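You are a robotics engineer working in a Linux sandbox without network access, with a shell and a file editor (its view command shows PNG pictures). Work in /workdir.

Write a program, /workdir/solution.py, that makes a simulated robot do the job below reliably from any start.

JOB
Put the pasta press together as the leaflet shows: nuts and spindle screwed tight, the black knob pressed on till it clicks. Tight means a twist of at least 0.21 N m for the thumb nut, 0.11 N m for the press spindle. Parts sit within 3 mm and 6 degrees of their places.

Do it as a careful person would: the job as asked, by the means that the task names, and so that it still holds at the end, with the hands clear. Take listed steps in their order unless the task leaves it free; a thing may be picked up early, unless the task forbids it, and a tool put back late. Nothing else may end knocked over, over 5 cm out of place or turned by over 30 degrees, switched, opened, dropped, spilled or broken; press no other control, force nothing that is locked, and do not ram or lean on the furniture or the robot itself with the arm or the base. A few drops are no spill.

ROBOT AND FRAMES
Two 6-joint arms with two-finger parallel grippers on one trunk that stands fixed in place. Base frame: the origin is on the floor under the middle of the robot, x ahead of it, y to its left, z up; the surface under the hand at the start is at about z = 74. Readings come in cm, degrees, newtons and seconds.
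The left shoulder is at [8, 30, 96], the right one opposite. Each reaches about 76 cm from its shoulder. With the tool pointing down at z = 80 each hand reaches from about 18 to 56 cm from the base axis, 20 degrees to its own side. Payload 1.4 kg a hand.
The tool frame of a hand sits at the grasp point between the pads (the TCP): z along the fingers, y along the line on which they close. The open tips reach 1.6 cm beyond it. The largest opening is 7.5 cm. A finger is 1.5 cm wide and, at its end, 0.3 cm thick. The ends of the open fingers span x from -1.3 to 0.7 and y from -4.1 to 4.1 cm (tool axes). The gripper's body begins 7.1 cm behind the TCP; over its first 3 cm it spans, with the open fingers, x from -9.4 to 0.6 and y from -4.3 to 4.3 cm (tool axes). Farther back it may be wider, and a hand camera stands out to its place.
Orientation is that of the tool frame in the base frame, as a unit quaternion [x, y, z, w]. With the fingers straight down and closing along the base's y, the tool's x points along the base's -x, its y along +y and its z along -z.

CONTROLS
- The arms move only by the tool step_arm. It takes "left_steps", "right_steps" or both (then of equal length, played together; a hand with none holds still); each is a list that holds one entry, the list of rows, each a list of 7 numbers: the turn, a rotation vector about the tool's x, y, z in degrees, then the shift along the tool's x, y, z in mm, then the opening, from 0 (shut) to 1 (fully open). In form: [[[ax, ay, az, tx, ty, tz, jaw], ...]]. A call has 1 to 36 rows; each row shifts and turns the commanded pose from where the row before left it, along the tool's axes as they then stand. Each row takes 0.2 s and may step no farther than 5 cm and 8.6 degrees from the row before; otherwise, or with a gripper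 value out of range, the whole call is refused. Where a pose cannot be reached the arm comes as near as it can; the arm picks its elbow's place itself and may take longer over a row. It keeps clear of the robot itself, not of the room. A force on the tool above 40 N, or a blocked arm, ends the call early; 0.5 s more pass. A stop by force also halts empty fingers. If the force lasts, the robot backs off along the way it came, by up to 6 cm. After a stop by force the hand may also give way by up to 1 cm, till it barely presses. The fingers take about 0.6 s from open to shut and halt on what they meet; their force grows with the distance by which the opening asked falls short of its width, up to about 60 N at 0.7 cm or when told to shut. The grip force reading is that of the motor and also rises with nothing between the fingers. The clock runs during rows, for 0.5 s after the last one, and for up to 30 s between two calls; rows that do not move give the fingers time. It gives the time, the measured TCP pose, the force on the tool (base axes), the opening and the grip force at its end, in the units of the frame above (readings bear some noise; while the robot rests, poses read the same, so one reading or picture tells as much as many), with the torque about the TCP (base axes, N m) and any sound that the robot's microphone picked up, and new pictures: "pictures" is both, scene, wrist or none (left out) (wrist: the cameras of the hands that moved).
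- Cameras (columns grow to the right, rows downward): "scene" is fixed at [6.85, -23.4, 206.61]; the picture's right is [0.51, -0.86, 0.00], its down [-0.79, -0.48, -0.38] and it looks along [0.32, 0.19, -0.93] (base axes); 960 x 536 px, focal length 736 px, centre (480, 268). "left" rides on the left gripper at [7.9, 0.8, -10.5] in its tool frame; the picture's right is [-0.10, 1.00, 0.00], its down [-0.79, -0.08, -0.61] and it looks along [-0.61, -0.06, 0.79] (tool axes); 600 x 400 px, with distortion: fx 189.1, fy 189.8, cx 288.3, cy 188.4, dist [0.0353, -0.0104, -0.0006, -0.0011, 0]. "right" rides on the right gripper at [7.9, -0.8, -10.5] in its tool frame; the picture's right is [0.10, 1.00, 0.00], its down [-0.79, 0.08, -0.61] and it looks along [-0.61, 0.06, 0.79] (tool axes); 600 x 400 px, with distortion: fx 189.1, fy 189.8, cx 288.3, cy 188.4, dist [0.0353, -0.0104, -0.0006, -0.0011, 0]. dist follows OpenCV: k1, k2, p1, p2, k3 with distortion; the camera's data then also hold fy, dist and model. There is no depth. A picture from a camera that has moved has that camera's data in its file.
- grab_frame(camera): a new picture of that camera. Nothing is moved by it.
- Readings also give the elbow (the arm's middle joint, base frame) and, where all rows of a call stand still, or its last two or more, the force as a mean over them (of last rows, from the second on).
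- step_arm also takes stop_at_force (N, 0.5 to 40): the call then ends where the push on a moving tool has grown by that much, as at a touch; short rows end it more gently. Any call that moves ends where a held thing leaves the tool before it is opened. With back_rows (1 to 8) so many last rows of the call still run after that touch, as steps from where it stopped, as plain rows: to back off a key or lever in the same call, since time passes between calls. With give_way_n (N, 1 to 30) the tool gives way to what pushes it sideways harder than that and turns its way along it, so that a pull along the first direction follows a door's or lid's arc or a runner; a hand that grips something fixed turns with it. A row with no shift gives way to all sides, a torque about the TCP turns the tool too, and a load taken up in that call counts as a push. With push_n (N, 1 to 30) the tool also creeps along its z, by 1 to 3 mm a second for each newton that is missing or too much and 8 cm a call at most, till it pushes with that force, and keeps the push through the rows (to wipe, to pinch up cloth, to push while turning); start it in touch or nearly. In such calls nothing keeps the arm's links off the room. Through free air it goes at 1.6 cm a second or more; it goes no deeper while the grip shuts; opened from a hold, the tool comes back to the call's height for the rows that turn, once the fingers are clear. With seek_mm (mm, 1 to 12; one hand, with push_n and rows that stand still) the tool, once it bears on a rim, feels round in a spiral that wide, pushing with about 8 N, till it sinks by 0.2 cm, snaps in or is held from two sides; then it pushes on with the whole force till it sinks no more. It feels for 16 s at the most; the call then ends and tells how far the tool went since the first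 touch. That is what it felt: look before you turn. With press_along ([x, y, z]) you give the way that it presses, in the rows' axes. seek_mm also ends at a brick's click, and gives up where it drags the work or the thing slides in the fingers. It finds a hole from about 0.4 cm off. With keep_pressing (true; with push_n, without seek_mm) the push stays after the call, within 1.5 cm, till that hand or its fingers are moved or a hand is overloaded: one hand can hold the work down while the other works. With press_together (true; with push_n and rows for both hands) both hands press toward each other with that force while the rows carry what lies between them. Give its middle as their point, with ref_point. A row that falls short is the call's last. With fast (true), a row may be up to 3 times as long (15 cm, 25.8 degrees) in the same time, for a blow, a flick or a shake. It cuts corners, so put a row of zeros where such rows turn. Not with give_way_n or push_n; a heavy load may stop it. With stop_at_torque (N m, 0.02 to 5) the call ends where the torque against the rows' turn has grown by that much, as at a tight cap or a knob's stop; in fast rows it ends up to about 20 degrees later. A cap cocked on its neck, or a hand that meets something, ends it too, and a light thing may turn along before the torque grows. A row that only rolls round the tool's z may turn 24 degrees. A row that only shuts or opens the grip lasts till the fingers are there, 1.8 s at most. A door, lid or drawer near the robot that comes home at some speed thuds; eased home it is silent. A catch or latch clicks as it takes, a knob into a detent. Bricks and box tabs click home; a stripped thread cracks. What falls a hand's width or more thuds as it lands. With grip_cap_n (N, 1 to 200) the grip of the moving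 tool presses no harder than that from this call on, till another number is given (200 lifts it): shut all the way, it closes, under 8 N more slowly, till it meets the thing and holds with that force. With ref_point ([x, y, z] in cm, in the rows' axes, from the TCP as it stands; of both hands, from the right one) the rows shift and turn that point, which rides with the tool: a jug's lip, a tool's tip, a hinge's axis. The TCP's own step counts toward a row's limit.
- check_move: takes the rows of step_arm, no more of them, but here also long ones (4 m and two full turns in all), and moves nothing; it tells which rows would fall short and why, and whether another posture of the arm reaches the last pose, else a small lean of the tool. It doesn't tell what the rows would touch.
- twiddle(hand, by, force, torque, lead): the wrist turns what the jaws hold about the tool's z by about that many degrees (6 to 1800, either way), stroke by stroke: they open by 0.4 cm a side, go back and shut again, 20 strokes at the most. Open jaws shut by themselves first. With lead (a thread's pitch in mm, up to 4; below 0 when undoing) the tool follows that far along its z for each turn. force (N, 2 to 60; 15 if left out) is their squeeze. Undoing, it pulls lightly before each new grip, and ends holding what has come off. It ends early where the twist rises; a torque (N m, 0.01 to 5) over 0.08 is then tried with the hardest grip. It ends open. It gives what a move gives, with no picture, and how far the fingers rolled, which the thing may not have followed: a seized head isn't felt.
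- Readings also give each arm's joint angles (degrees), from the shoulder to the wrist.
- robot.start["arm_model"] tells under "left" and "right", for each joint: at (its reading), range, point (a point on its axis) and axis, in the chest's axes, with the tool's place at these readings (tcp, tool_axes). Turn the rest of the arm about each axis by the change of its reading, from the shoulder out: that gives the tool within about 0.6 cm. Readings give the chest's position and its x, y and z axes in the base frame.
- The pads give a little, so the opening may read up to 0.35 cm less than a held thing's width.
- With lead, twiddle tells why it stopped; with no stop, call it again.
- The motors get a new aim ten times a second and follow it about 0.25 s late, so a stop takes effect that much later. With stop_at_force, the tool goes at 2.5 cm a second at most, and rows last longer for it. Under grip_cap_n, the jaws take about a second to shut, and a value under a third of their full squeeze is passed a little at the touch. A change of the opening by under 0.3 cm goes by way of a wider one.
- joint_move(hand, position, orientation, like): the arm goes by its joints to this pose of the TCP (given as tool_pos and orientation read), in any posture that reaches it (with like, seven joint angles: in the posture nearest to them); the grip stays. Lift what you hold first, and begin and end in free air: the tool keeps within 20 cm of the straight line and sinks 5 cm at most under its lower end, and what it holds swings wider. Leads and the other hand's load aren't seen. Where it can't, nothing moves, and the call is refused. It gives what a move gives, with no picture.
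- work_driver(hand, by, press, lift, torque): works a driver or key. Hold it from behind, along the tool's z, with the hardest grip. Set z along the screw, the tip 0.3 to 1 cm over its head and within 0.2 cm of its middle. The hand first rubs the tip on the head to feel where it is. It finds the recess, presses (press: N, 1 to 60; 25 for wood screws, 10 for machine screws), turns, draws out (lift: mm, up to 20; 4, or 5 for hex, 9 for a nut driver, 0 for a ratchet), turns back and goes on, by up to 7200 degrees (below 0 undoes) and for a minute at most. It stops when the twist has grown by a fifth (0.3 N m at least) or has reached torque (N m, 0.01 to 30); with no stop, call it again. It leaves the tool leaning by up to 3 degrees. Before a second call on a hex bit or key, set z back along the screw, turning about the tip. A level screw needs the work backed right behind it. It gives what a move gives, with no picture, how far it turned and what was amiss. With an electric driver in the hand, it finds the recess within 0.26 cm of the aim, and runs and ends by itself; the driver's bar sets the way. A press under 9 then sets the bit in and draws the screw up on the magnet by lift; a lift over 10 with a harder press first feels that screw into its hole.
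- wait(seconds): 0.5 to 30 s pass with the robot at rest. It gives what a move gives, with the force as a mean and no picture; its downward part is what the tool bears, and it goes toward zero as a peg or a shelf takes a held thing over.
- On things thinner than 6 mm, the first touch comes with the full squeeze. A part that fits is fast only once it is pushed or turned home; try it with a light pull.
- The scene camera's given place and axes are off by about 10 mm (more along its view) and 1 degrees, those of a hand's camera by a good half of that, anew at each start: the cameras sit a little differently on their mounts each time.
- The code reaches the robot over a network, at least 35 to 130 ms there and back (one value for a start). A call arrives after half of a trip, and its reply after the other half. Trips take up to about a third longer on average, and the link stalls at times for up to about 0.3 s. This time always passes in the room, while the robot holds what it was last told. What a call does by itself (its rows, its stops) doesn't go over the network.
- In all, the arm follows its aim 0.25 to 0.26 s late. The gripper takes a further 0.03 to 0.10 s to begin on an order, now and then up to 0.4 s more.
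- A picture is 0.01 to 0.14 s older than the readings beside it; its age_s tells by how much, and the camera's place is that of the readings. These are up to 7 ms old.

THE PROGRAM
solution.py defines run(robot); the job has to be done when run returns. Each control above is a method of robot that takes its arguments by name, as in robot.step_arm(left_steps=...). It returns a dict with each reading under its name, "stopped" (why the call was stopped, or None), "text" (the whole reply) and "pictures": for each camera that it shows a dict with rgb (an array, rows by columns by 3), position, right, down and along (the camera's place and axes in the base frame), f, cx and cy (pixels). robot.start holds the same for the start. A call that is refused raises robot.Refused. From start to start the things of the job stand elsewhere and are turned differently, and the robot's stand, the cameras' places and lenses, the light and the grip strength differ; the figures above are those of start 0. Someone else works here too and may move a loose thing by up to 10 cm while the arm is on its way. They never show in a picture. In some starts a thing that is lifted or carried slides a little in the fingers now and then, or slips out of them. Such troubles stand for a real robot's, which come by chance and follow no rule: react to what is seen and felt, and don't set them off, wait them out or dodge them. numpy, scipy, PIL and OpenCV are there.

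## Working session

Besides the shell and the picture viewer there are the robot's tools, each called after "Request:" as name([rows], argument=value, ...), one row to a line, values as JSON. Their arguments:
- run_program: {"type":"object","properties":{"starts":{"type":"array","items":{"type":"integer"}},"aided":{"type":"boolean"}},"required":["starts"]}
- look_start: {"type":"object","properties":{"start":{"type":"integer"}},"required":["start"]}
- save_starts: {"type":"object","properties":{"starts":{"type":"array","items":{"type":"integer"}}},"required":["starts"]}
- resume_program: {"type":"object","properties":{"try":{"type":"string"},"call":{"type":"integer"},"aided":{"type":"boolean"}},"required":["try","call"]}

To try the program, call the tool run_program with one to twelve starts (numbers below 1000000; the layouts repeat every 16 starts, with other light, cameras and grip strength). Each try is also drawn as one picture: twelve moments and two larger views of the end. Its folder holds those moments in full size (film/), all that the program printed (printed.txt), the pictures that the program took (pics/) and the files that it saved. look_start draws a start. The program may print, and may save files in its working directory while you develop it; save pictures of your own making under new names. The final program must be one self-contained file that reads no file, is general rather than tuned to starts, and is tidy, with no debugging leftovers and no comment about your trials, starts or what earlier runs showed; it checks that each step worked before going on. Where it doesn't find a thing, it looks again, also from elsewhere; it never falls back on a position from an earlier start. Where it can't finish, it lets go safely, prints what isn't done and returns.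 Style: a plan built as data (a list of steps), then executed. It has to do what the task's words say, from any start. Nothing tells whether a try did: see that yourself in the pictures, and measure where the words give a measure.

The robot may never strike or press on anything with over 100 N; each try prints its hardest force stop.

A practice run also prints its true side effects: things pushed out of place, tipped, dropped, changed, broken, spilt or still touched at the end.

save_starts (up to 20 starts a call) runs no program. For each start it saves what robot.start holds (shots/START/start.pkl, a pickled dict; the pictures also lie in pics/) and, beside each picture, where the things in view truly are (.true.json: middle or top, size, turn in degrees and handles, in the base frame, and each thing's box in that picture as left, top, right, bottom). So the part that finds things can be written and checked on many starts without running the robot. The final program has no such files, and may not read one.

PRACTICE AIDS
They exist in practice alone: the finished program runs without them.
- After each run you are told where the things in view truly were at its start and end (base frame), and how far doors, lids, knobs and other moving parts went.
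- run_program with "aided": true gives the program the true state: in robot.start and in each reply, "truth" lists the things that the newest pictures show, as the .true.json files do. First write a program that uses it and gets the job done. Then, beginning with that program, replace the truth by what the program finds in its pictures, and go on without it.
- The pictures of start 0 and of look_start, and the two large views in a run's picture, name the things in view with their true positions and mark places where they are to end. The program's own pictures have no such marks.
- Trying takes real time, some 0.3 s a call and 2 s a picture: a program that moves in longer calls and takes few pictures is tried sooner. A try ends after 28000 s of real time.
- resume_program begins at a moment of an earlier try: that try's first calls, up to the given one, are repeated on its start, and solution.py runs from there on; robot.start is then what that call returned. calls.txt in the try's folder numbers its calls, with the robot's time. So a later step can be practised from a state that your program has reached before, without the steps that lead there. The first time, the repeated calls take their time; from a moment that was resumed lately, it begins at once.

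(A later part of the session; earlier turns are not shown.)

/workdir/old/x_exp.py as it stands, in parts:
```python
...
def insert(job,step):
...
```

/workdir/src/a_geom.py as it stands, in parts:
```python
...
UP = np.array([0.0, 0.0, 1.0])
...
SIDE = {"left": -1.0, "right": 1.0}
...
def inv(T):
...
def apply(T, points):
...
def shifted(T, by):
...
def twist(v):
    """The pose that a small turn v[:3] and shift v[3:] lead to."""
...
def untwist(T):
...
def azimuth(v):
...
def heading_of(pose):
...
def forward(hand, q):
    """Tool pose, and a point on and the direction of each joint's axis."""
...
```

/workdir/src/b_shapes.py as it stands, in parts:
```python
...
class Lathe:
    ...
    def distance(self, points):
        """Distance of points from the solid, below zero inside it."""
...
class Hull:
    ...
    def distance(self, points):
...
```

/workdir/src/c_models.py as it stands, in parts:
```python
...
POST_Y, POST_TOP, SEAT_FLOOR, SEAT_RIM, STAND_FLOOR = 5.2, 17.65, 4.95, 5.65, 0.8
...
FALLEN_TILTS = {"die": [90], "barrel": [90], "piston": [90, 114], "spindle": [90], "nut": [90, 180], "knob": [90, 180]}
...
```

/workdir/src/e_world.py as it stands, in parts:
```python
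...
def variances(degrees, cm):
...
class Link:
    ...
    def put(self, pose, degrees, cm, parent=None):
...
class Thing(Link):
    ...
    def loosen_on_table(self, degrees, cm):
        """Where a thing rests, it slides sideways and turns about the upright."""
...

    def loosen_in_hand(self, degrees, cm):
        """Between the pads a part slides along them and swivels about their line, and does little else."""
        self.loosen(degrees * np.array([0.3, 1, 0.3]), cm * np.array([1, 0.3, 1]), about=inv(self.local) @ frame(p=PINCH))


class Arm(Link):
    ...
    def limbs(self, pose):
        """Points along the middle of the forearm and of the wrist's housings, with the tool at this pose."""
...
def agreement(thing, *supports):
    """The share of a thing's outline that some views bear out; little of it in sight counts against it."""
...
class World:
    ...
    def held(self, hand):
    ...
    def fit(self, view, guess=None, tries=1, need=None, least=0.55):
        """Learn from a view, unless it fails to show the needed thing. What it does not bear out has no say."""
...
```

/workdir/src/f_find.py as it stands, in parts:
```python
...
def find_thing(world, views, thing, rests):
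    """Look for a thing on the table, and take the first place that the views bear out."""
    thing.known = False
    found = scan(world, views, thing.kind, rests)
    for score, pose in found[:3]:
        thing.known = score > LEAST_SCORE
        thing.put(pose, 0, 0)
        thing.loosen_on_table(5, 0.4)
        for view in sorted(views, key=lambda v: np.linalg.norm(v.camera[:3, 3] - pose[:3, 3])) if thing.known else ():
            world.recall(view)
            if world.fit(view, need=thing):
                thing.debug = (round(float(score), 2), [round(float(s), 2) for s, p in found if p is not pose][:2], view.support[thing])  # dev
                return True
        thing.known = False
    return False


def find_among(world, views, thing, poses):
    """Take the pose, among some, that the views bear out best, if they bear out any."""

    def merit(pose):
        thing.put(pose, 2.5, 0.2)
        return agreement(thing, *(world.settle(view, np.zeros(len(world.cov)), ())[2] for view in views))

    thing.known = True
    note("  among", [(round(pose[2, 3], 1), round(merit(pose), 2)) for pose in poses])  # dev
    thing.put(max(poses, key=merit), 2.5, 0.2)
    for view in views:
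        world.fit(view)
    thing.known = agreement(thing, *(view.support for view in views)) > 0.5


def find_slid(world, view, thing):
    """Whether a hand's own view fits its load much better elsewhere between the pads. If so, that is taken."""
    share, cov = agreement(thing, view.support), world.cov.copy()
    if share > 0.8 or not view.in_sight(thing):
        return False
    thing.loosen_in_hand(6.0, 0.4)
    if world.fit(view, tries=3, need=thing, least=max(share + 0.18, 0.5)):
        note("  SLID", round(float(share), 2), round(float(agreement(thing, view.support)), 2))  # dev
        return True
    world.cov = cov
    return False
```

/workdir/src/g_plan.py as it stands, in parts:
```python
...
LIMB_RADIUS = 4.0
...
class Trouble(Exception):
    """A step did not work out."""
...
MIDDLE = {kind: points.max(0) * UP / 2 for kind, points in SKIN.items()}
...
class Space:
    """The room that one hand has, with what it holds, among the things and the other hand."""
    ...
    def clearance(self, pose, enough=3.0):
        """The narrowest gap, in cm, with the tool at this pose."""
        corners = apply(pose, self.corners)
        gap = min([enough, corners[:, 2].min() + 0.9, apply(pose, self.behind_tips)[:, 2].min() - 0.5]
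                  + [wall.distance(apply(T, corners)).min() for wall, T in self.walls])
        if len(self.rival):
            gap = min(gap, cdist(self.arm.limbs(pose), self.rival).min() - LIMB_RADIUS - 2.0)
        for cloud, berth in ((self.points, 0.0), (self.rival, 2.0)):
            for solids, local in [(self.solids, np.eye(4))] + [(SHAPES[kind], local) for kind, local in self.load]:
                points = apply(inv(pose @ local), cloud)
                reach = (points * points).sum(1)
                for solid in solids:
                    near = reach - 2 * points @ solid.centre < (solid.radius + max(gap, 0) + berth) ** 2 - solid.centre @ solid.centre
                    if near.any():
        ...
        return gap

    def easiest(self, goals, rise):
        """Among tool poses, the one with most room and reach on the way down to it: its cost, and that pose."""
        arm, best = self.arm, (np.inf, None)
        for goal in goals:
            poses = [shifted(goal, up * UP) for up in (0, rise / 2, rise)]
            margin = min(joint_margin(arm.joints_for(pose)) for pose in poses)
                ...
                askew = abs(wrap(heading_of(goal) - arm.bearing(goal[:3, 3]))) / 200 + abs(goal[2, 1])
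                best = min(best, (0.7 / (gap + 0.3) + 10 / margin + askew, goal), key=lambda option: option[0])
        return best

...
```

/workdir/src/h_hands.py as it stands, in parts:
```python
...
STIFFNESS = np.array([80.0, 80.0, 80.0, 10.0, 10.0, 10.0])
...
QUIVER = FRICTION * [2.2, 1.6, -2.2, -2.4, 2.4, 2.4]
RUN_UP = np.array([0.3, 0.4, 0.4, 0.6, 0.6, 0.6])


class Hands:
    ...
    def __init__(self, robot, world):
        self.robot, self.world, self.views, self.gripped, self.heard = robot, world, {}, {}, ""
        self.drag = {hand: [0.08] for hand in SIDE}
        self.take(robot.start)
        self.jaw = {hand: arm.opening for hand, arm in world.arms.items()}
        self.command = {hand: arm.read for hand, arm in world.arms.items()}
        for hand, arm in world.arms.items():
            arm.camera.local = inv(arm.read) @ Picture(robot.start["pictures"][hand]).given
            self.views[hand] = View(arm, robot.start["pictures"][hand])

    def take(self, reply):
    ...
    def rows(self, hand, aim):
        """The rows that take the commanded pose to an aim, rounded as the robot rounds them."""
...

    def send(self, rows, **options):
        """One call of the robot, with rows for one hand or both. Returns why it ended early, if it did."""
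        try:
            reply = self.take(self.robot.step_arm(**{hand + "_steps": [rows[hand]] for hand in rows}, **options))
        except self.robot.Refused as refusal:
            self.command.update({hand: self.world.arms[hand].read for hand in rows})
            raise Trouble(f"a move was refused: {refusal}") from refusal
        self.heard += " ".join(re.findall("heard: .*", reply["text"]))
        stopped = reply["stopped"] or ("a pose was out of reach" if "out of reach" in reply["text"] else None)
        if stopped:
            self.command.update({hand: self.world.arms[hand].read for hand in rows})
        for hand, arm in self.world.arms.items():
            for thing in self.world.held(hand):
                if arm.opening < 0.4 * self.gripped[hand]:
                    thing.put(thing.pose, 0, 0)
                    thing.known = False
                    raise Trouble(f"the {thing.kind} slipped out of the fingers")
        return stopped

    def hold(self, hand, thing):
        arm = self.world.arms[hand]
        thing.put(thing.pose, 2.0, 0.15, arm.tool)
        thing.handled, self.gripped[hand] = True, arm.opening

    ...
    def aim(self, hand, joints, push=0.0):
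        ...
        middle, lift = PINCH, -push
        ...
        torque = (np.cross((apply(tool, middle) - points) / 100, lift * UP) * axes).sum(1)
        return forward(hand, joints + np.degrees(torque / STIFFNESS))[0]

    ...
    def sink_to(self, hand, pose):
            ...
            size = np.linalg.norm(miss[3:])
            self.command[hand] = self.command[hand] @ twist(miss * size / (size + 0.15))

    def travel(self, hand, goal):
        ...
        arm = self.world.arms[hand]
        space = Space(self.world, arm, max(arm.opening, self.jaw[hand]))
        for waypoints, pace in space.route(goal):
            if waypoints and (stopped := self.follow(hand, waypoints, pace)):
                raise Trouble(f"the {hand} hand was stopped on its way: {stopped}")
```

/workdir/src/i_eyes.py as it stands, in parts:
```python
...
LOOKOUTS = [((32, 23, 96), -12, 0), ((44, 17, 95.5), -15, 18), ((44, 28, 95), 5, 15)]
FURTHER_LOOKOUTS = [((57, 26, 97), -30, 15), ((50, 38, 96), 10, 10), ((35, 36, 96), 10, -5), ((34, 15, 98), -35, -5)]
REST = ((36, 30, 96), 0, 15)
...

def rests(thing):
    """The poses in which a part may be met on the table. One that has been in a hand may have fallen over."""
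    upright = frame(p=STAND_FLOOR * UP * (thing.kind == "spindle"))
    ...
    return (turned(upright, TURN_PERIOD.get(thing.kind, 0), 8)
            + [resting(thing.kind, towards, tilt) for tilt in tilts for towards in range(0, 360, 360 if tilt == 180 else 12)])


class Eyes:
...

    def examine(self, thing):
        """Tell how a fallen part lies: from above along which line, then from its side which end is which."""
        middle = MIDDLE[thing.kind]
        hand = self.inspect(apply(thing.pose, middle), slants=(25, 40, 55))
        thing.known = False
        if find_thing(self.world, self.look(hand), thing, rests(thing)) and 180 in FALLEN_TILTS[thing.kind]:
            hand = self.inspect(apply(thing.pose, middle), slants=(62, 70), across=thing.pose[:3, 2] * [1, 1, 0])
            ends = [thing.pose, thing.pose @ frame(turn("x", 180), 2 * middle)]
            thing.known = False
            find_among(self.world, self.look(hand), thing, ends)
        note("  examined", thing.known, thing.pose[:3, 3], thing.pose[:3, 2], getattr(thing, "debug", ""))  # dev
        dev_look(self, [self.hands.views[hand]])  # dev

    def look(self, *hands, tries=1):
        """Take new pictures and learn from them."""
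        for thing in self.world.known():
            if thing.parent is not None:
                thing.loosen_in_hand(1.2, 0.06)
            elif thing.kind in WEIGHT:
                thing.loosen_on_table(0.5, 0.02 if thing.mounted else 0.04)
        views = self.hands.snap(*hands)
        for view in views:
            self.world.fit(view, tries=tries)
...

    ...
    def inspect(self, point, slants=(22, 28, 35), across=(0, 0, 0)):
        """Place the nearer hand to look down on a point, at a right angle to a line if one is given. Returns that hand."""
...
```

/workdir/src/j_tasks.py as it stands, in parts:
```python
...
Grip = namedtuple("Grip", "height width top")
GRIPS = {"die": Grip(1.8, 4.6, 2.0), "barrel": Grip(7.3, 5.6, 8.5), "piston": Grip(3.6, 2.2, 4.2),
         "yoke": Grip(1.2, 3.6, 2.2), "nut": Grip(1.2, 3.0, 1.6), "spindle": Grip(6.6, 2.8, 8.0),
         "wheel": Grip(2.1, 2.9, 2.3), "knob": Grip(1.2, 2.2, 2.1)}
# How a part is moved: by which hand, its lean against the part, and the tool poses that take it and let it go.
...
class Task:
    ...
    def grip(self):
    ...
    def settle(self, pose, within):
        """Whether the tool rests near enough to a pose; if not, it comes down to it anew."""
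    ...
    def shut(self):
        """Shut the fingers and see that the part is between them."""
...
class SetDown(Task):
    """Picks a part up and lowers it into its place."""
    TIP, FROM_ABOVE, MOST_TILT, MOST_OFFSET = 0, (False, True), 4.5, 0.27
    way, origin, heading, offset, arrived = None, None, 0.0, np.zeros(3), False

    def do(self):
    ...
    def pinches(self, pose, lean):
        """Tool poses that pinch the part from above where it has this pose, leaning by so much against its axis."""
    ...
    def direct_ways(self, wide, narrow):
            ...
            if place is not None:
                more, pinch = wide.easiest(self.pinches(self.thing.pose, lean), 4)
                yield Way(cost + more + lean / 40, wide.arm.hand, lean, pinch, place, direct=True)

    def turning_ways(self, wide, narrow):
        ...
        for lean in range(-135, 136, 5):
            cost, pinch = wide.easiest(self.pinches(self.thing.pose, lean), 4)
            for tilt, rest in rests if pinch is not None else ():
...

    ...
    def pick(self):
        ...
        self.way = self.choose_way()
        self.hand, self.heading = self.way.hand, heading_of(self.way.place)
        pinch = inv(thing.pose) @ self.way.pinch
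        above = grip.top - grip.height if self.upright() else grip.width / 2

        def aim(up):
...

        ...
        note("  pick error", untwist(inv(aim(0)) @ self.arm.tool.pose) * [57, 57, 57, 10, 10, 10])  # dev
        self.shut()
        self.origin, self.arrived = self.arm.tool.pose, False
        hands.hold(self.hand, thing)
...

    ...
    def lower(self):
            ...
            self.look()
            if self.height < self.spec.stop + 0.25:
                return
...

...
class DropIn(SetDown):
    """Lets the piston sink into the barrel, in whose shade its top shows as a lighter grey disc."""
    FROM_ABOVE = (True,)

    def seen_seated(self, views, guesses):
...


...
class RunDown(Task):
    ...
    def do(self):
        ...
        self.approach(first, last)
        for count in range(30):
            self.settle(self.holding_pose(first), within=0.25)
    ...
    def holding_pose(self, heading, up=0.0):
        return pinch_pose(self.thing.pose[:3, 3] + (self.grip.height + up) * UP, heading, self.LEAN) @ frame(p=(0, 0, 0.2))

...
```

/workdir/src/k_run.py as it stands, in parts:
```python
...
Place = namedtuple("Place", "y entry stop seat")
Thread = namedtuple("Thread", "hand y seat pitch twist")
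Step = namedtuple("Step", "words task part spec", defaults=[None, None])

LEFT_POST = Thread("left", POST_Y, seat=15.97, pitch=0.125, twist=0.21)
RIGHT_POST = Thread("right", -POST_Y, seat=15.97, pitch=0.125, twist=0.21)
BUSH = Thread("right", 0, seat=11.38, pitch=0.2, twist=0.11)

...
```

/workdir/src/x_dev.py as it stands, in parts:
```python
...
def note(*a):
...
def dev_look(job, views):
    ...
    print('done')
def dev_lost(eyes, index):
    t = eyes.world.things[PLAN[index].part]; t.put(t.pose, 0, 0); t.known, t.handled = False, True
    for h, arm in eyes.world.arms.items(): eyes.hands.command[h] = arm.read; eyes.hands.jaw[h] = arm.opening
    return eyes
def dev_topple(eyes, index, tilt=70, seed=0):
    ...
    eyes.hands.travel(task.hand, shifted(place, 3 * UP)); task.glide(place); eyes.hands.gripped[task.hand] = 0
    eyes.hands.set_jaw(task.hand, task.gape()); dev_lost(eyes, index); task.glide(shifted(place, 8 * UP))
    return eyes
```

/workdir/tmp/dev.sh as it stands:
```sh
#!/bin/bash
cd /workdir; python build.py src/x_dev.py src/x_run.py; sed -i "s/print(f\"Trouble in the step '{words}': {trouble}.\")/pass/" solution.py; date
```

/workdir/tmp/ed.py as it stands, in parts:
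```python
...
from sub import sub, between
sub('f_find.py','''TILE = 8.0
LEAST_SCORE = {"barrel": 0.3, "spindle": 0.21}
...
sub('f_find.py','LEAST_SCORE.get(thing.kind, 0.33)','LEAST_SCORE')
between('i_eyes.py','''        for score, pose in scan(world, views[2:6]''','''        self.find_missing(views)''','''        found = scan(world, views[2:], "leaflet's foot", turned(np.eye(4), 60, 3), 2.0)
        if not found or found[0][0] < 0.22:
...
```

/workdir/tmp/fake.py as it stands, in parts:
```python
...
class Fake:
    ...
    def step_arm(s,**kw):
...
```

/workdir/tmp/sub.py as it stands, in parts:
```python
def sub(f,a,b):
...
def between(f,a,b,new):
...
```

```bash
cd /workdir && python - <<'EOF'
import sys; sys.path.insert(0,'tmp')
from sub import sub, between
sub('i_eyes.py',"[((57, 26, 97), -30, 15), ((50, 38, 96), 10, 10), ((35, 36, 96), 10, -5), ((34, 15, 98), -35, -5)]","[((55, 26, 96), -30, 25), ((50, 38, 95), 10, 15), ((35, 36, 95), 10, 0), ((34, 15, 96), -35, 3)]")
# rests / examine
sub('i_eyes.py','''def rests(thing):
    """The poses in which a part may be met on the table. One that has been in a hand may have fallen over."""''','''def rests(thing, azimuths=range(0, 360, 12)):
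    """The poses in which a part may be met on the table. One that has been in a hand may have fallen over."""''')
sub('i_eyes.py',"for tilt in tilts for towards in range(0, 360, 360 if tilt == 180 else 12)])","for tilt in tilts for towards in ([0] if tilt == 180 else azimuths)])")
between('i_eyes.py','    def examine(self, thing):','    def look(self','''    def examine(self, thing):
        """Tell from close by how a fallen part lies: from above along which line, from its side which end is which."""
        world, middle = self.world, apply(thing.pose, MIDDLE[thing.kind])
        poses = [shifted(rest, middle * [1, 1, 0]) for rest in rests(thing, azimuth(thing.pose[:3, 2]) + np.arange(0, 360, 20))]
        merits = np.zeros(len(poses))
        for slants in [(25, 40, 55)] + [(62, 70)] * (180 in FALLEN_TILTS[thing.kind]):
            hand = self.inspect(middle, slants, across=thing.pose[:3, 2] * [1, 1, 0] * merits.any())
            thing.known = False
            views = self.look(hand)
            thing.known = True
            for k, pose in enumerate(poses):
                thing.put_on_table(pose)
                merits[k] += merit(world, views, thing)
            note("  merits", merits)  # dev
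            thing.put_on_table(poses[merits.argmax()])
            thing.known = world.fit(views[0], need=thing, least=0.5)
            if not thing.known:
                break
        note("  examined", thing.known, thing.pose[:3, 3], thing.pose[:3, 2], views[0].support[thing])  # dev
        dev_look(self, views)  # dev

''')
sub('e_world.py','''    def loosen_in_hand(''','''    def put_on_table(self, pose):
        self.put(pose, 0, 0)
        self.loosen_on_table(5, 0.4)

    def loosen_in_hand(''')
sub('f_find.py','''        thing.put(pose, 0, 0)
        thing.loosen_on_table(5, 0.4)
''','''        thing.put_on_table(pose)
''')
between('f_find.py','def find_among','def find_slid','''def merit(world, views, thing):
    """How well the views would bear out a thing about where it is put; the world is left as it was."""
    return agreement(thing, *(world.settle(view, np.zeros(len(world.cov)), ())[2] for view in views))


def find_among(world, views, thing, poses):
    """Take the pose, among some, that the views bear out best, if they bear out any."""
    thing.known, merits = True, []
    for pose in poses:
        thing.put(pose, 2.5, 0.2)
        merits.append(merit(world, views, thing))
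    note("  among", np.round(merits, 2))  # dev
    thing.put(poses[np.argmax(merits)], 2.5, 0.2)
    for view in views:
        world.fit(view)
    thing.known = agreement(thing, *(view.support for view in views)) > 0.5


''')
# limbs against things
sub('g_plan.py','''        corners = apply(pose, self.corners)
        gap = min([enough, corners[:, 2].min() + 0.9, apply(pose, self.behind_tips)[:, 2].min() - 0.5]
                  + [wall.distance(apply(T, corners)).min() for wall, T in self.walls])
        if len(self.rival):
            gap = min(gap, cdist(self.arm.limbs(pose), self.rival).min() - LIMB_RADIUS - 2.0)
        for cloud, berth in ((self.points, 0.0), (self.rival, 2.0)):
''','''        corners, limbs = apply(pose, self.corners), self.arm.limbs(pose)
        gap = min(enough, corners[:, 2].min() + 0.9, apply(pose, self.behind_tips)[:, 2].min() - 0.5, limbs[:, 2].min() - LIMB_RADIUS)
        for wall, T in self.walls:
            gap = min(gap, wall.distance(apply(T, corners)).min(), wall.distance(apply(T, limbs)).min() - LIMB_RADIUS)
        for cloud, berth in ((self.points, 0.0), (self.rival, 2.0)):
            gap = min(gap, cdist(limbs, cloud).min(initial=np.inf) - LIMB_RADIUS - berth)
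''')
sub('g_plan.py','''    def easiest(self, goals, rise):
        """Among tool poses, the one with most room and reach on the way down to it: its cost, and that pose."""
        arm, best = self.arm, (np.inf, None)
        for goal in goals:
''','''    def easiest(self, goals, rise, failed=()):
        """Among tool poses, the one with most room and reach, and unlike those that failed: its cost, and that pose."""
        arm, best = self.arm, (np.inf, None)
        for goal in filter(arm.off_the_trunk, goals):
''')
sub('g_plan.py','''                best = min(best, (0.7 / (gap + 0.3) + 10 / margin + askew, goal), key=lambda option: option[0])
''','''                alike = sum(np.exp(-np.sum(untwist(inv(pose) @ goal) ** 2 / variances(25, 2))) for pose in failed)
                best = min(best, ((0.7 / (gap + 0.3) + 10 / margin + askew) * 1.5 ** alike, goal), key=lambda option: option[0])
''')
# hands
sub('h_hands.py','''        self.drag = {hand: [0.08] for hand in SIDE}
''','''        self.drag, self.lag = {hand: [0.08] for hand in SIDE}, {hand: np.zeros(6) for hand in SIDE}
''')
sub('h_hands.py','RUN_UP = np.array([0.3, 0.4, 0.4, 0.6, 0.6, 0.6])\n','RUN_UP = np.array([0.3, 0.4, 0.4, 0.6, 0.6, 0.6])\nMOST_LAG = np.sqrt(variances(1.2, 0.4))\n')
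between('h_hands.py','    def send(self','    def hold(self','''    def send(self, rows, **options):
        """One call of the robot, with rows for one hand or both. Returns why it ended early, if it did."""
        try:
            reply = self.take(self.robot.step_arm(**{hand + "_steps": [rows[hand]] for hand in rows}, **options))
        except self.robot.Refused as refusal:
            self.command = dict(self.accepted)
            raise Trouble(f"a move was refused: {refusal}") from refusal
        self.heard += " ".join(re.findall("heard: .*", reply["text"]))
        stopped = reply["stopped"] or ("a pose was out of reach" if "out of reach" in reply["text"] else None)
        for hand in rows if stopped else ():
            self.command[hand], self.lag[hand] = self.world.arms[hand].read, np.zeros(6)
        self.accepted = dict(self.command)
        for hand, arm in self.world.arms.items():
            for thing in self.world.held(hand):
                if arm.opening < 0.4 * self.gripped[hand]:
                    thing.put(thing.pose, 0, 0)
                    thing.known = False
                    raise Trouble(f"the {thing.kind} slipped out of the fingers")
        if "leant on" in reply["text"]:
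            raise Trouble("an arm touched something")
        return stopped

''')
sub('h_hands.py','''        self.command = {hand: arm.read for hand, arm in world.arms.items()}
''','''        self.command = {hand: arm.read for hand, arm in world.arms.items()}
        self.accepted = dict(self.command)
''')
sub('h_hands.py',"return forward(hand, joints + np.degrees(torque / STIFFNESS))[0]","return forward(hand, joints + np.degrees(torque / STIFFNESS))[0] @ twist(-self.lag[hand])")
sub('h_hands.py',"self.command[hand] = self.command[hand] @ twist(miss * size / (size + 0.15))","self.lag[hand] = np.clip(self.lag[hand] + miss * size / (size + 0.15), -MOST_LAG, MOST_LAG)")
sub('h_hands.py','''        space = Space(self.world, arm, max(arm.opening, self.jaw[hand]))
''','''        space = Space(self.world, arm, max(arm.opening, self.jaw[hand]))
        self.lag[hand] = np.zeros(6)
''')
# tasks
sub('j_tasks.py','"yoke": Grip(1.2, 3.6, 2.2), "nut": Grip(1.2, 3.0, 1.6)','"yoke": Grip(1.25, 3.6, 2.2), "nut": Grip(1.25, 3.0, 1.6)')
sub('j_tasks.py','"knob": Grip(1.2, 2.2, 2.1)','"knob": Grip(1.25, 2.2, 2.1)')
sub('j_tasks.py',"(self.grip.height + up) * UP, heading, self.LEAN)","(self.spec.hold + up) * UP, heading, self.LEAN)")
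sub('j_tasks.py',"for count in range(30):","for count in range(50):")
sub('k_run.py','"hand y seat pitch twist"','"hand y hold seat pitch twist"')
sub('k_run.py','Thread("left", POST_Y, ','Thread("left", POST_Y, hold=1.4, ')
sub('k_run.py','Thread("right", -POST_Y, ','Thread("right", -POST_Y, hold=1.4, ')
sub('k_run.py','Thread("right", 0, ','Thread("right", 0, hold=6.6, ')
sub('j_tasks.py','''    TIP, FROM_ABOVE, MOST_TILT, MOST_OFFSET = 0, (False, True), 4.5, 0.27
    way, origin, heading, offset, arrived = None, None, 0.0, np.zeros(3), False
''','''    TIP, FROM_ABOVE, MOST_TILT, MOST_OFFSET, SLACK = 0, (False, True), 4.5, 0.27, 0.25
    way, origin, heading, offset, arrived, tried = None, None, 0.0, np.zeros(3), False, ()
''')
sub('j_tasks.py',"more, pinch = wide.easiest(self.pinches(self.thing.pose, lean), 4)","more, pinch = wide.easiest(self.pinches(self.thing.pose, lean), 4, self.tried)")
sub('j_tasks.py',"cost, pinch = wide.easiest(self.pinches(self.thing.pose, lean), 4)","cost, pinch = wide.easiest(self.pinches(self.thing.pose, lean), 4, self.tried)")
sub('j_tasks.py','''        self.hand, self.heading = self.way.hand, heading_of(self.way.place)
''','''        self.hand, self.heading, self.tried = self.way.hand, heading_of(self.way.place), (*self.tried, self.way.pinch)
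''')
sub('j_tasks.py','''        self.shut()
        self.origin, self.arrived''','''        if np.linalg.norm(aim(0)[:3, 3] - self.arm.tool.pose[:3, 3]) > 0.5:
            raise Trouble(f"the fingers do not get down to the {self.part}")
        self.shut()
        self.origin, self.arrived''')
sub('j_tasks.py',"if self.height < self.spec.stop + 0.25:","if self.height < self.spec.stop + self.SLACK:")
sub('j_tasks.py',"    FROM_ABOVE = (True,)\n","    FROM_ABOVE, SLACK = (True,), 0.8\n")
sub('x_dev.py',"def dev_lost(eyes, index):","def dev_lost(eyes, index, sync=True):")
sub('x_dev.py',"    for h, arm in eyes.world.arms.items(): eyes.hands.command[h]","    for h, arm in eyes.world.arms.items() if sync else (): eyes.hands.command[h]")
sub('x_dev.py',"dev_lost(eyes, index); task.glide","dev_lost(eyes, index, False); task.glide")
EOF
tmp/dev.sh; export OMP_NUM_THREADS=1; (timeout 550 python tmp/fake.py 0,1,2,3,4,5,6,7 v > tmp/f0.txt 2>&1 &  timeout 550 python tmp/fake.py 8,9,10,11,12,13,14,15 v > tmp/f1.txt 2>&1; wait); grep -h -E "calls|FAIL|RAISE|Error|LIMIT" tmp/f0.txt tmp/f1.txt; grep -h sweep tmp/f0.txt | head -5; grep -h "grip" tmp/f0.txt tmp/f1.txt | awk '{printf "%.1f%s%s ", $2, substr($3,1,1), $4} NR%9==0{print ""}'
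```

```text
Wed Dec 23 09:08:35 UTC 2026
  RAISE ('the spindle does not go in',) [('<module>', 69), ('accomplish', 1892), ('do', 1449)]
  RAISE ('the spindle does not go in',) [('<module>', 69), ('accomplish', 1892), ('do', 1449)]
  RAISE ('the spindle does not go in',) [('<module>', 69), ('accomplish', 1892), ('do', 1449)]
  RAISE ('the spindle does not go in',) [('<module>', 69), ('accomplish', 1892), ('do', 1449)]
  RAISE ('the spindle does not go in',) [('<module>', 69), ('accomplish', 1892), ('do', 1449)]
  RAISE ('the spindle does not go in',) [('<module>', 69), ('accomplish', 1892), ('do', 1449)]
  RAISE ('the spindle does not go in',) [('<module>', 69), ('accomplish', 1892), ('do', 1449)]
  RAISE ('the spindle does not go in',) [('<module>', 69), ('accomplish', 1892), ('do', 1449)]
  RAISE ('the spindle does not go in',) [('<module>', 69), ('accomplish', 1892), ('do', 1449)]
  RAISE ('the spindle does not go in',) [('<module>', 69), ('accomplish', 1892), ('do', 1449)]
FAILED set the spindle in the yoke
0 calls 1338 pics 589 robot s 1924 cpu 61 margin 3.8 1:l3 2:l6 3:l6 4:r2 5:l4 6:l4 7:r4 8:r3 9:l2 10:r2 11:r24
  RAISE ('the spindle does not go in',) [('<module>', 69), ('accomplish', 1892), ('do', 1449)]
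  RAISE ('the spindle does not go in',) [('<module>', 69), ('accomplish', 1892), ('do', 1449)]
  RAISE ('the spindle does not go in',) [('<module>', 69), ('accomplish', 1892), ('do', 1449)]
  RAISE ('the spindle does not go in',) [('<module>', 69), ('accomplish', 1892), ('do', 1449)]
  RAISE ('the spindle does not go in',) [('<module>', 69), ('accomplish', 1892), ('do', 1449)]
  RAISE ('the spindle does not go in',) [('<module>', 69), ('accomplish', 1892), ('do', 1449)]
  RAISE ('the spindle does not go in',) [('<module>', 69), ('accomplish', 1892), ('do', 1449)]
  RAISE ('the spindle does not go in',) [('<module>', 69), ('accomplish', 1892), ('do', 1449)]
  RAISE ('the spindle does not go in',) [('<module>', 69), ('accomplish', 1892), ('do', 1449)]
  RAISE ('the spindle does not go in',) [('<module>', 69), ('accomplish', 1892), ('do', 1449)]
FAILED set the spindle in the yoke
1 calls 1350 pics 595 robot s 1909 cpu 57 margin 3.8 1:l3 2:l4 3:l5 4:r2 5:l4 6:l4 7:r5 8:r5 9:l2 10:r2 11:r20
  RAISE ('the spindle does not go in',) [('<module>', 69), ('accomplish', 1892), ('do', 1449)]
  RAISE ('the spindle does not go in',) [('<module>', 69), ('accomplish', 1892), ('do', 1449)]
  RAISE ('the spindle does not go in',) [('<module>', 69), ('accomplish', 1892), ('do', 1449)]
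  RAISE ('the spindle does not go in',) [('<module>', 69), ('accomplish', 1892), ('do', 1449)]
  RAISE ('the spindle does not go in',) [('<module>', 69), ('accomplish', 1892), ('do', 1449)]
  RAISE ('the spindle does not go in',) [('<module>', 69), ('accomplish', 1892), ('do', 1449)]
  RAISE ('the spindle does not go in',) [('<module>', 69), ('accomplish', 1892), ('do', 1449)]
  RAISE ('the spindle does not go in',) [('<module>', 69), ('accomplish', 1892), ('do', 1449)]
  RAISE ('the spindle does not go in',) [('<module>', 69), ('accomplish', 1892), ('do', 1449)]
  RAISE ('the spindle does not go in',) [('<module>', 69), ('accomplish', 1892), ('do', 1449)]
FAILED set the spindle in the yoke
2 calls 1339 pics 591 robot s 1898 cpu 51 margin 3.8 1:l2 2:l3 3:l4 4:r2 5:l3 6:l3 7:r3 8:r3 9:l2 10:r2 11:r23
  RAISE ('the spindle does not go in',) [('<module>', 69), ('accomplish', 1892), ('do', 1449)]
  RAISE ('the spindle does not go in',) [('<module>', 69), ('accomplish', 1892), ('do', 1449)]
  RAISE ('the spindle does not go in',) [('<module>', 69), ('accomplish', 1892), ('do', 1449)]
  RAISE ('the spindle does not go in',) [('<module>', 69), ('accomplish', 1892), ('do', 1449)]
  RAISE ('the spindle does not go in',) [('<module>', 69), ('accomplish', 1892), ('do', 1449)]
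  RAISE ('the spindle does not go in',) [('<module>', 69), ('accomplish', 1892), ('do', 1449)]
  RAISE ('the spindle does not go in',) [('<module>', 69), ('accomplish', 1892), ('do', 1449)]
  RAISE ('the spindle does not go in',) [('<module>', 69), ('accomplish', 1892), ('do', 1449)]
  RAISE ('the spindle does not go in',) [('<module>', 69), ('accomplish', 1892), ('do', 1449)]
  RAISE ('the spindle does not go in',) [('<module>', 69), ('accomplish', 1892), ('do', 1449)]
FAILED set the spindle in the yoke
3 calls 1349 pics 595 robot s 1906 cpu 58 margin 6.9 1:l2 2:l4 3:l5 4:r2 5:l5 6:l6 7:r7 8:r4 9:l2 10:r2 11:r21
  RAISE ('the spindle does not go in',) [('<module>', 69), ('accomplish', 1892), ('do', 1449)]
  RAISE ('the spindle does not go in',) [('<module>', 69), ('accomplish', 1892), ('do', 1449)]
  RAISE ('the spindle does not go in',) [('<module>', 69), ('accomplish', 1892), ('do', 1449)]
  RAISE ('the spindle does not go in',) [('<module>', 69), ('accomplish', 1892), ('do', 1449)]
  RAISE ('the spindle does not go in',) [('<module>', 69), ('accomplish', 1892), ('do', 1449)]
  RAISE ('the spindle does not go in',) [('<module>', 69), ('accomplish', 1892), ('do', 1449)]
  RAISE ('the spindle does not go in',) [('<module>', 69), ('accomplish', 1892), ('do', 1449)]
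  RAISE ('the spindle does not go in',) [('<module>', 69), ('accomplish', 1892), ('do', 1449)]
  RAISE ('the spindle does not go in',) [('<module>', 69), ('accomplish', 1892), ('do', 1449)]
  RAISE ('the spindle does not go in',) [('<module>', 69), ('accomplish', 1892), ('do', 1449)]
FAILED set the spindle in the yoke
4 calls 1349 pics 595 robot s 1916 cpu 66 margin 3.8 1:l3 2:l5 3:l7 4:r4 5:l4 6:l4 7:r5 8:r5 9:l2 10:r3 11:r24
  RAISE ('the spindle does not go in',) [('<module>', 69), ('accomplish', 1892), ('do', 1449)]
  RAISE ('the spindle does not go in',) [('<module>', 69), ('accomplish', 1892), ('do', 1449)]
  RAISE ('the spindle does not go in',) [('<module>', 69), ('accomplish', 1892), ('do', 1449)]
  RAISE ('the spindle does not go in',) [('<module>', 69), ('accomplish', 1892), ('do', 1449)]
  RAISE ('the spindle does not go in',) [('<module>', 69), ('accomplish', 1892), ('do', 1449)]
  RAISE ('the spindle does not go in',) [('<module>', 69), ('accomplish', 1892), ('do', 1449)]
  RAISE ('the spindle does not go in',) [('<module>', 69), ('accomplish', 1892), ('do', 1449)]
  RAISE ('the spindle does not go in',) [('<module>', 69), ('accomplish', 1892), ('do', 1449)]
  RAISE ('the spindle does not go in',) [('<module>', 69), ('accomplish', 1892), ('do', 1449)]
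  RAISE ('the spindle does not go in',) [('<module>', 69), ('accomplish', 1892), ('do', 1449)]
FAILED set the spindle in the yoke
5 calls 1349 pics 595 robot s 1909 cpu 63 margin 3.8 1:l2 2:l4 3:l4 4:r2 5:l4 6:l4 7:r5 8:r5 9:l2 10:r3 11:r26
  RAISE ('the spindle does not go in',) [('<module>', 69), ('accomplish', 1892), ('do', 1449)]
  RAISE ('the spindle does not go in',) [('<module>', 69), ('accomplish', 1892), ('do', 1449)]
  RAISE ('the spindle does not go in',) [('<module>', 69), ('accomplish', 1892), ('do', 1449)]
  RAISE ('the spindle does not go in',) [('<module>', 69), ('accomplish', 1892), ('do', 1449)]
  RAISE ('the spindle does not go in',) [('<module>', 69), ('accomplish', 1892), ('do', 1449)]
  RAISE ('the spindle does not go in',) [('<module>', 69), ('accomplish', 1892), ('do', 1449)]
  RAISE ('the spindle does not go in',) [('<module>', 69), ('accomplish', 1892), ('do', 1449)]
  RAISE ('the spindle does not go in',) [('<module>', 69), ('accomplish', 1892), ('do', 1449)]
  RAISE ('the spindle does not go in',) [('<module>', 69), ('accomplish', 1892), ('do', 1449)]
  RAISE ('the spindle does not go in',) [('<module>', 69), ('accomplish', 1892), ('do', 1449)]
FAILED set the spindle in the yoke
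6 calls 1340 pics 591 robot s 1894 cpu 60 margin 3.8 1:l4 2:l5 3:l6 4:r3 5:l4 6:l4 7:r5 8:r5 9:l2 10:r3 11:r20
  RAISE ('the spindle does not go in',) [('<module>', 69), ('accomplish', 1892), ('do', 1449)]
  RAISE ('the spindle does not go in',) [('<module>', 69), ('accomplish', 1892), ('do', 1449)]
  RAISE ('the spindle does not go in',) [('<module>', 69), ('accomplish', 1892), ('do', 1449)]
  RAISE ('the spindle does not go in',) [('<module>', 69), ('accomplish', 1892), ('do', 1449)]
  RAISE ('the spindle does not go in',) [('<module>', 69), ('accomplish', 1892), ('do', 1449)]
  RAISE ('the spindle does not go in',) [('<module>', 69), ('accomplish', 1892), ('do', 1449)]
  RAISE ('the spindle does not go in',) [('<module>', 69), ('accomplish', 1892), ('do', 1449)]
  RAISE ('the spindle does not go in',) [('<module>', 69), ('accomplish', 1892), ('do', 1449)]
  RAISE ('the spindle does not go in',) [('<module>', 69), ('accomplish', 1892), ('do', 1449)]
  RAISE ('the spindle does not go in',) [('<module>', 69), ('accomplish', 1892), ('do', 1449)]
FAILED set the spindle in the yoke
7 calls 1349 pics 595 robot s 1916 cpu 56 margin 3.8 1:l2 2:l4 3:l5 4:r3 5:l4 6:l4 7:r5 8:r5 9:l2 10:r2 11:r22
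  RAISE ('the spindle does not go in',) [('<module>', 69), ('accomplish', 1892), ('do', 1449)]
  RAISE ('the spindle does not go in',) [('<module>', 69), ('accomplish', 1892), ('do', 1449)]
  RAISE ('the spindle does not go in',) [('<module>', 69), ('accomplish', 1892), ('do', 1449)]
  RAISE ('the spindle does not go in',) [('<module>', 69), ('accomplish', 1892), ('do', 1449)]
  RAISE ('the spindle does not go in',) [('<module>', 69), ('accomplish', 1892), ('do', 1449)]
  RAISE ('the spindle does not go in',) [('<module>', 69), ('accomplish', 1892), ('do', 1449)]
  RAISE ('the spindle does not go in',) [('<module>', 69), ('accomplish', 1892), ('do', 1449)]
  RAISE ('the spindle does not go in',) [('<module>', 69), ('accomplish', 1892), ('do', 1449)]
  RAISE ('the spindle does not go in',) [('<module>', 69), ('accomplish', 1892), ('do', 1449)]
  RAISE ('the spindle does not go in',) [('<module>', 69), ('accomplish', 1892), ('do', 1449)]
FAILED set the spindle in the yoke
8 calls 1339 pics 591 robot s 1896 cpu 64 margin 3.8 1:l3 2:l4 3:l5 4:r3 5:l8 6:l4 7:r5 8:r6 9:l3 10:r3 11:r22
  RAISE ('the spindle does not go in',) [('<module>', 69), ('accomplish', 1892), ('do', 1449)]
  RAISE ('the spindle does not go in',) [('<module>', 69), ('accomplish', 1892), ('do', 1449)]
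  RAISE ('the spindle does not go in',) [('<module>', 69), ('accomplish', 1892), ('do', 1449)]
  RAISE ('the spindle does not go in',) [('<module>', 69), ('accomplish', 1892), ('do', 1449)]
  RAISE ('the spindle does not go in',) [('<module>', 69), ('accomplish', 1892), ('do', 1449)]
  RAISE ('the spindle does not go in',) [('<module>', 69), ('accomplish', 1892), ('do', 1449)]
  RAISE ('the spindle does not go in',) [('<module>', 69), ('accomplish', 1892), ('do', 1449)]
  RAISE ('the spindle does not go in',) [('<module>', 69), ('accomplish', 1892), ('do', 1449)]
  RAISE ('the spindle does not go in',) [('<module>', 69), ('accomplish', 1892), ('do', 1449)]
  RAISE ('the spindle does not go in',) [('<module>', 69), ('accomplish', 1892), ('do', 1449)]
FAILED set the spindle in the yoke
9 calls 1340 pics 591 robot s 1904 cpu 60 margin 5.0 1:l3 2:l5 3:l6 4:r3 5:l5 6:l4 7:r4 8:r5 9:l2 10:r3 11:r21
  RAISE ('the spindle does not go in',) [('<module>', 69), ('accomplish', 1892), ('do', 1449)]
  RAISE ('the spindle does not go in',) [('<module>', 69), ('accomplish', 1892), ('do', 1449)]
  RAISE ('the spindle does not go in',) [('<module>', 69), ('accomplish', 1892), ('do', 1449)]
  RAISE ('the spindle does not go in',) [('<module>', 69), ('accomplish', 1892), ('do', 1449)]
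  RAISE ('the spindle does not go in',) [('<module>', 69), ('accomplish', 1892), ('do', 1449)]
  RAISE ('the spindle does not go in',) [('<module>', 69), ('accomplish', 1892), ('do', 1449)]
  RAISE ('the spindle does not go in',) [('<module>', 69), ('accomplish', 1892), ('do', 1449)]
  RAISE ('the spindle does not go in',) [('<module>', 69), ('accomplish', 1892), ('do', 1449)]
  RAISE ('the spindle does not go in',) [('<module>', 69), ('accomplish', 1892), ('do', 1449)]
  RAISE ('the spindle does not go in',) [('<module>', 69), ('accomplish', 1892), ('do', 1449)]
FAILED set the spindle in the yoke
10 calls 1350 pics 595 robot s 1913 cpu 53 margin 6.9 1:l3 2:l4 3:l6 4:r3 5:l5 6:l4 7:r4 8:r4 9:l1 10:r2 11:r18
  RAISE ('the spindle does not go in',) [('<module>', 69), ('accomplish', 1892), ('do', 1449)]
  RAISE ('the spindle does not go in',) [('<module>', 69), ('accomplish', 1892), ('do', 1449)]
  RAISE ('the spindle does not go in',) [('<module>', 69), ('accomplish', 1892), ('do', 1449)]
  RAISE ('the spindle does not go in',) [('<module>', 69), ('accomplish', 1892), ('do', 1449)]
  RAISE ('the spindle does not go in',) [('<module>', 69), ('accomplish', 1892), ('do', 1449)]
  RAISE ('the spindle does not go in',) [('<module>', 69), ('accomplish', 1892), ('do', 1449)]
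  RAISE ('the spindle does not go in',) [('<module>', 69), ('accomplish', 1892), ('do', 1449)]
  RAISE ('the spindle does not go in',) [('<module>', 69), ('accomplish', 1892), ('do', 1449)]
  RAISE ('the spindle does not go in',) [('<module>', 69), ('accomplish', 1892), ('do', 1449)]
  RAISE ('the spindle does not go in',) [('<module>', 69), ('accomplish', 1892), ('do', 1449)]
FAILED set the spindle in the yoke
11 calls 1349 pics 595 robot s 1911 cpu 51 margin 3.8 1:l2 2:l4 3:l6 4:r3 5:l5 6:l3 7:r3 8:r3 9:l2 10:r2 11:r18
  RAISE ('the spindle does not go in',) [('<module>', 69), ('accomplish', 1892), ('do', 1449)]
  RAISE ('the spindle does not go in',) [('<module>', 69), ('accomplish', 1892), ('do', 1449)]
  RAISE ('the spindle does not go in',) [('<module>', 69), ('accomplish', 1892), ('do', 1449)]
  RAISE ('the spindle does not go in',) [('<module>', 69), ('accomplish', 1892), ('do', 1449)]
  RAISE ('the spindle does not go in',) [('<module>', 69), ('accomplish', 1892), ('do', 1449)]
  RAISE ('the spindle does not go in',) [('<module>', 69), ('accomplish', 1892), ('do', 1449)]
  RAISE ('the spindle does not go in',) [('<module>', 69), ('accomplish', 1892), ('do', 1449)]
  RAISE ('the spindle does not go in',) [('<module>', 69), ('accomplish', 1892), ('do', 1449)]
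  RAISE ('the spindle does not go in',) [('<module>', 69), ('accomplish', 1892), ('do', 1449)]
  RAISE ('the spindle does not go in',) [('<module>', 69), ('accomplish', 1892), ('do', 1449)]
FAILED set the spindle in the yoke
12 calls 1349 pics 595 robot s 1917 cpu 74 margin 2.8 1:l3 2:l5 3:l6 4:r3 5:l5 6:l4 7:r6 8:r6 9:l3 10:r3 11:r31
  RAISE ('the yoke does not go in',) [('<module>', 69), ('accomplish', 1892), ('do', 1449)]
  RAISE ('the yoke does not go in',) [('<module>', 69), ('accomplish', 1892), ('do', 1449)]
  RAISE ('the yoke does not go in',) [('<module>', 69), ('accomplish', 1892), ('do', 1449)]
  RAISE ('the yoke does not go in',) [('<module>', 69), ('accomplish', 1892), ('do', 1449)]
  RAISE ('the yoke does not go in',) [('<module>', 69), ('accomplish', 1892), ('do', 1449)]
  RAISE ('the yoke does not go in',) [('<module>', 69), ('accomplish', 1892), ('do', 1449)]
  RAISE ('the yoke does not go in',) [('<module>', 69), ('accomplish', 1892), ('do', 1449)]
  RAISE ('the yoke does not go in',) [('<module>', 69), ('accomplish', 1892), ('do', 1449)]
  RAISE ('the yoke does not go in',) [('<module>', 69), ('accomplish', 1892), ('do', 1449)]
  RAISE ('the yoke does not go in',) [('<module>', 69), ('accomplish', 1892), ('do', 1449)]
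FAILED slide the yoke over the posts
13 calls 1033 pics 486 robot s 1747 cpu 34 margin 9.1 1:l3 2:l4 3:l5 4:r22
  RAISE ('the spindle does not go in',) [('<module>', 69), ('accomplish', 1892), ('do', 1449)]
  RAISE ('the spindle does not go in',) [('<module>', 69), ('accomplish', 1892), ('do', 1449)]
  RAISE ('the spindle does not go in',) [('<module>', 69), ('accomplish', 1892), ('do', 1449)]
  RAISE ('the spindle does not go in',) [('<module>', 69), ('accomplish', 1892), ('do', 1449)]
  RAISE ('the spindle does not go in',) [('<module>', 69), ('accomplish', 1892), ('do', 1449)]
  RAISE ('the spindle does not go in',) [('<module>', 69), ('accomplish', 1892), ('do', 1449)]
  RAISE ('the spindle does not go in',) [('<module>', 69), ('accomplish', 1892), ('do', 1449)]
  RAISE ('the spindle does not go in',) [('<module>', 69), ('accomplish', 1892), ('do', 1449)]
  RAISE ('the spindle does not go in',) [('<module>', 69), ('accomplish', 1892), ('do', 1449)]
  RAISE ('the spindle does not go in',) [('<module>', 69), ('accomplish', 1892), ('do', 1449)]
FAILED set the spindle in the yoke
14 calls 1348 pics 595 robot s 1909 cpu 58 margin 4.9 1:l2 2:l4 3:l5 4:r2 5:l6 6:l5 7:r6 8:r4 9:l2 10:r3 11:r19
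  RAISE ('the spindle does not go in',) [('<module>', 69), ('accomplish', 1892), ('do', 1449)]
  RAISE ('the spindle does not go in',) [('<module>', 69), ('accomplish', 1892), ('do', 1449)]
  RAISE ('the spindle does not go in',) [('<module>', 69), ('accomplish', 1892), ('do', 1449)]
  RAISE ('the spindle does not go in',) [('<module>', 69), ('accomplish', 1892), ('do', 1449)]
  RAISE ('the spindle does not go in',) [('<module>', 69), ('accomplish', 1892), ('do', 1449)]
  RAISE ('the spindle does not go in',) [('<module>', 69), ('accomplish', 1892), ('do', 1449)]
  RAISE ('the spindle does not go in',) [('<module>', 69), ('accomplish', 1892), ('do', 1449)]
  RAISE ('the spindle does not go in',) [('<module>', 69), ('accomplish', 1892), ('do', 1449)]
  RAISE ('the spindle does not go in',) [('<module>', 69), ('accomplish', 1892), ('do', 1449)]
  RAISE ('the spindle does not go in',) [('<module>', 69), ('accomplish', 1892), ('do', 1449)]
FAILED set the spindle in the yoke
15 calls 1348 pics 595 robot s 1900 cpu 63 margin 2.8 1:l2 2:l6 3:l10 4:r3 5:l4 6:l3 7:r4 8:r4 9:l2 10:r2 11:r23
  sweep 25.89128600322845 -94.10871399677154
  sweep 84.22774531795417 -35.772254682045826
  sweep 25.89128600322845 -94.10871399677154
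  sweep 84.22774531795417 -35.772254682045826
  sweep 25.89128600322845 -94.10871399677154
3.8l50 3.2l55 3.7l40 4.6r45 3.6l45 2.3r20 2.0r30 3.9l50 3.4l55 
3.5l40 4.4r35 2.5l30 2.3r20 2.0r30 3.9l50 3.4l55 3.4l40 4.6r35 
2.7l35 2.3r20 2.0r30 3.9l50 3.0l55 4.1l40 4.5r35 2.6l30 2.3r20 
2.0r30 3.9l50 3.2l55 3.5l40 4.2r35 2.7l30 2.3r20 2.0r30 3.9l50 
3.0l55 3.4l40 4.1r35 2.5l30 2.3r20 2.0r30 3.9l50 3.0l55 4.0l40 
4.6r35 2.7l35 2.3r20 2.0r30 3.9l50 3.1l55 3.8l40 4.8r35 2.5l30 
2.3r20 2.0r30 4.0l50 3.3l50 3.5l40 4.5r35 2.7l35 2.3r20 2.0r30 
3.8l50 3.1l55 3.5l40 4.2r35 2.8l35 2.5r20 2.0r30 3.9l50 3.0l55 
3.5l40 4.1r35 2.5l30 2.6r35 2.0r30 3.8l50 3.1l55 3.4l40 4.3r35 
2.6l30 2.3r20 2.0r30 3.8l50 3.0l55 3.8l40 5.0r30 2.5l30 2.3r20 
2.0r30 3.8l50 3.1l55 3.3l30 4.6r45 3.9l50 3.0l55 4.0l40 4.5r35 
2.5l30 2.3r20 2.0r30 4.0l50 3.2l50 3.6l40 4.9r30 2.5l30 2.3r20 
2.0r30 
```

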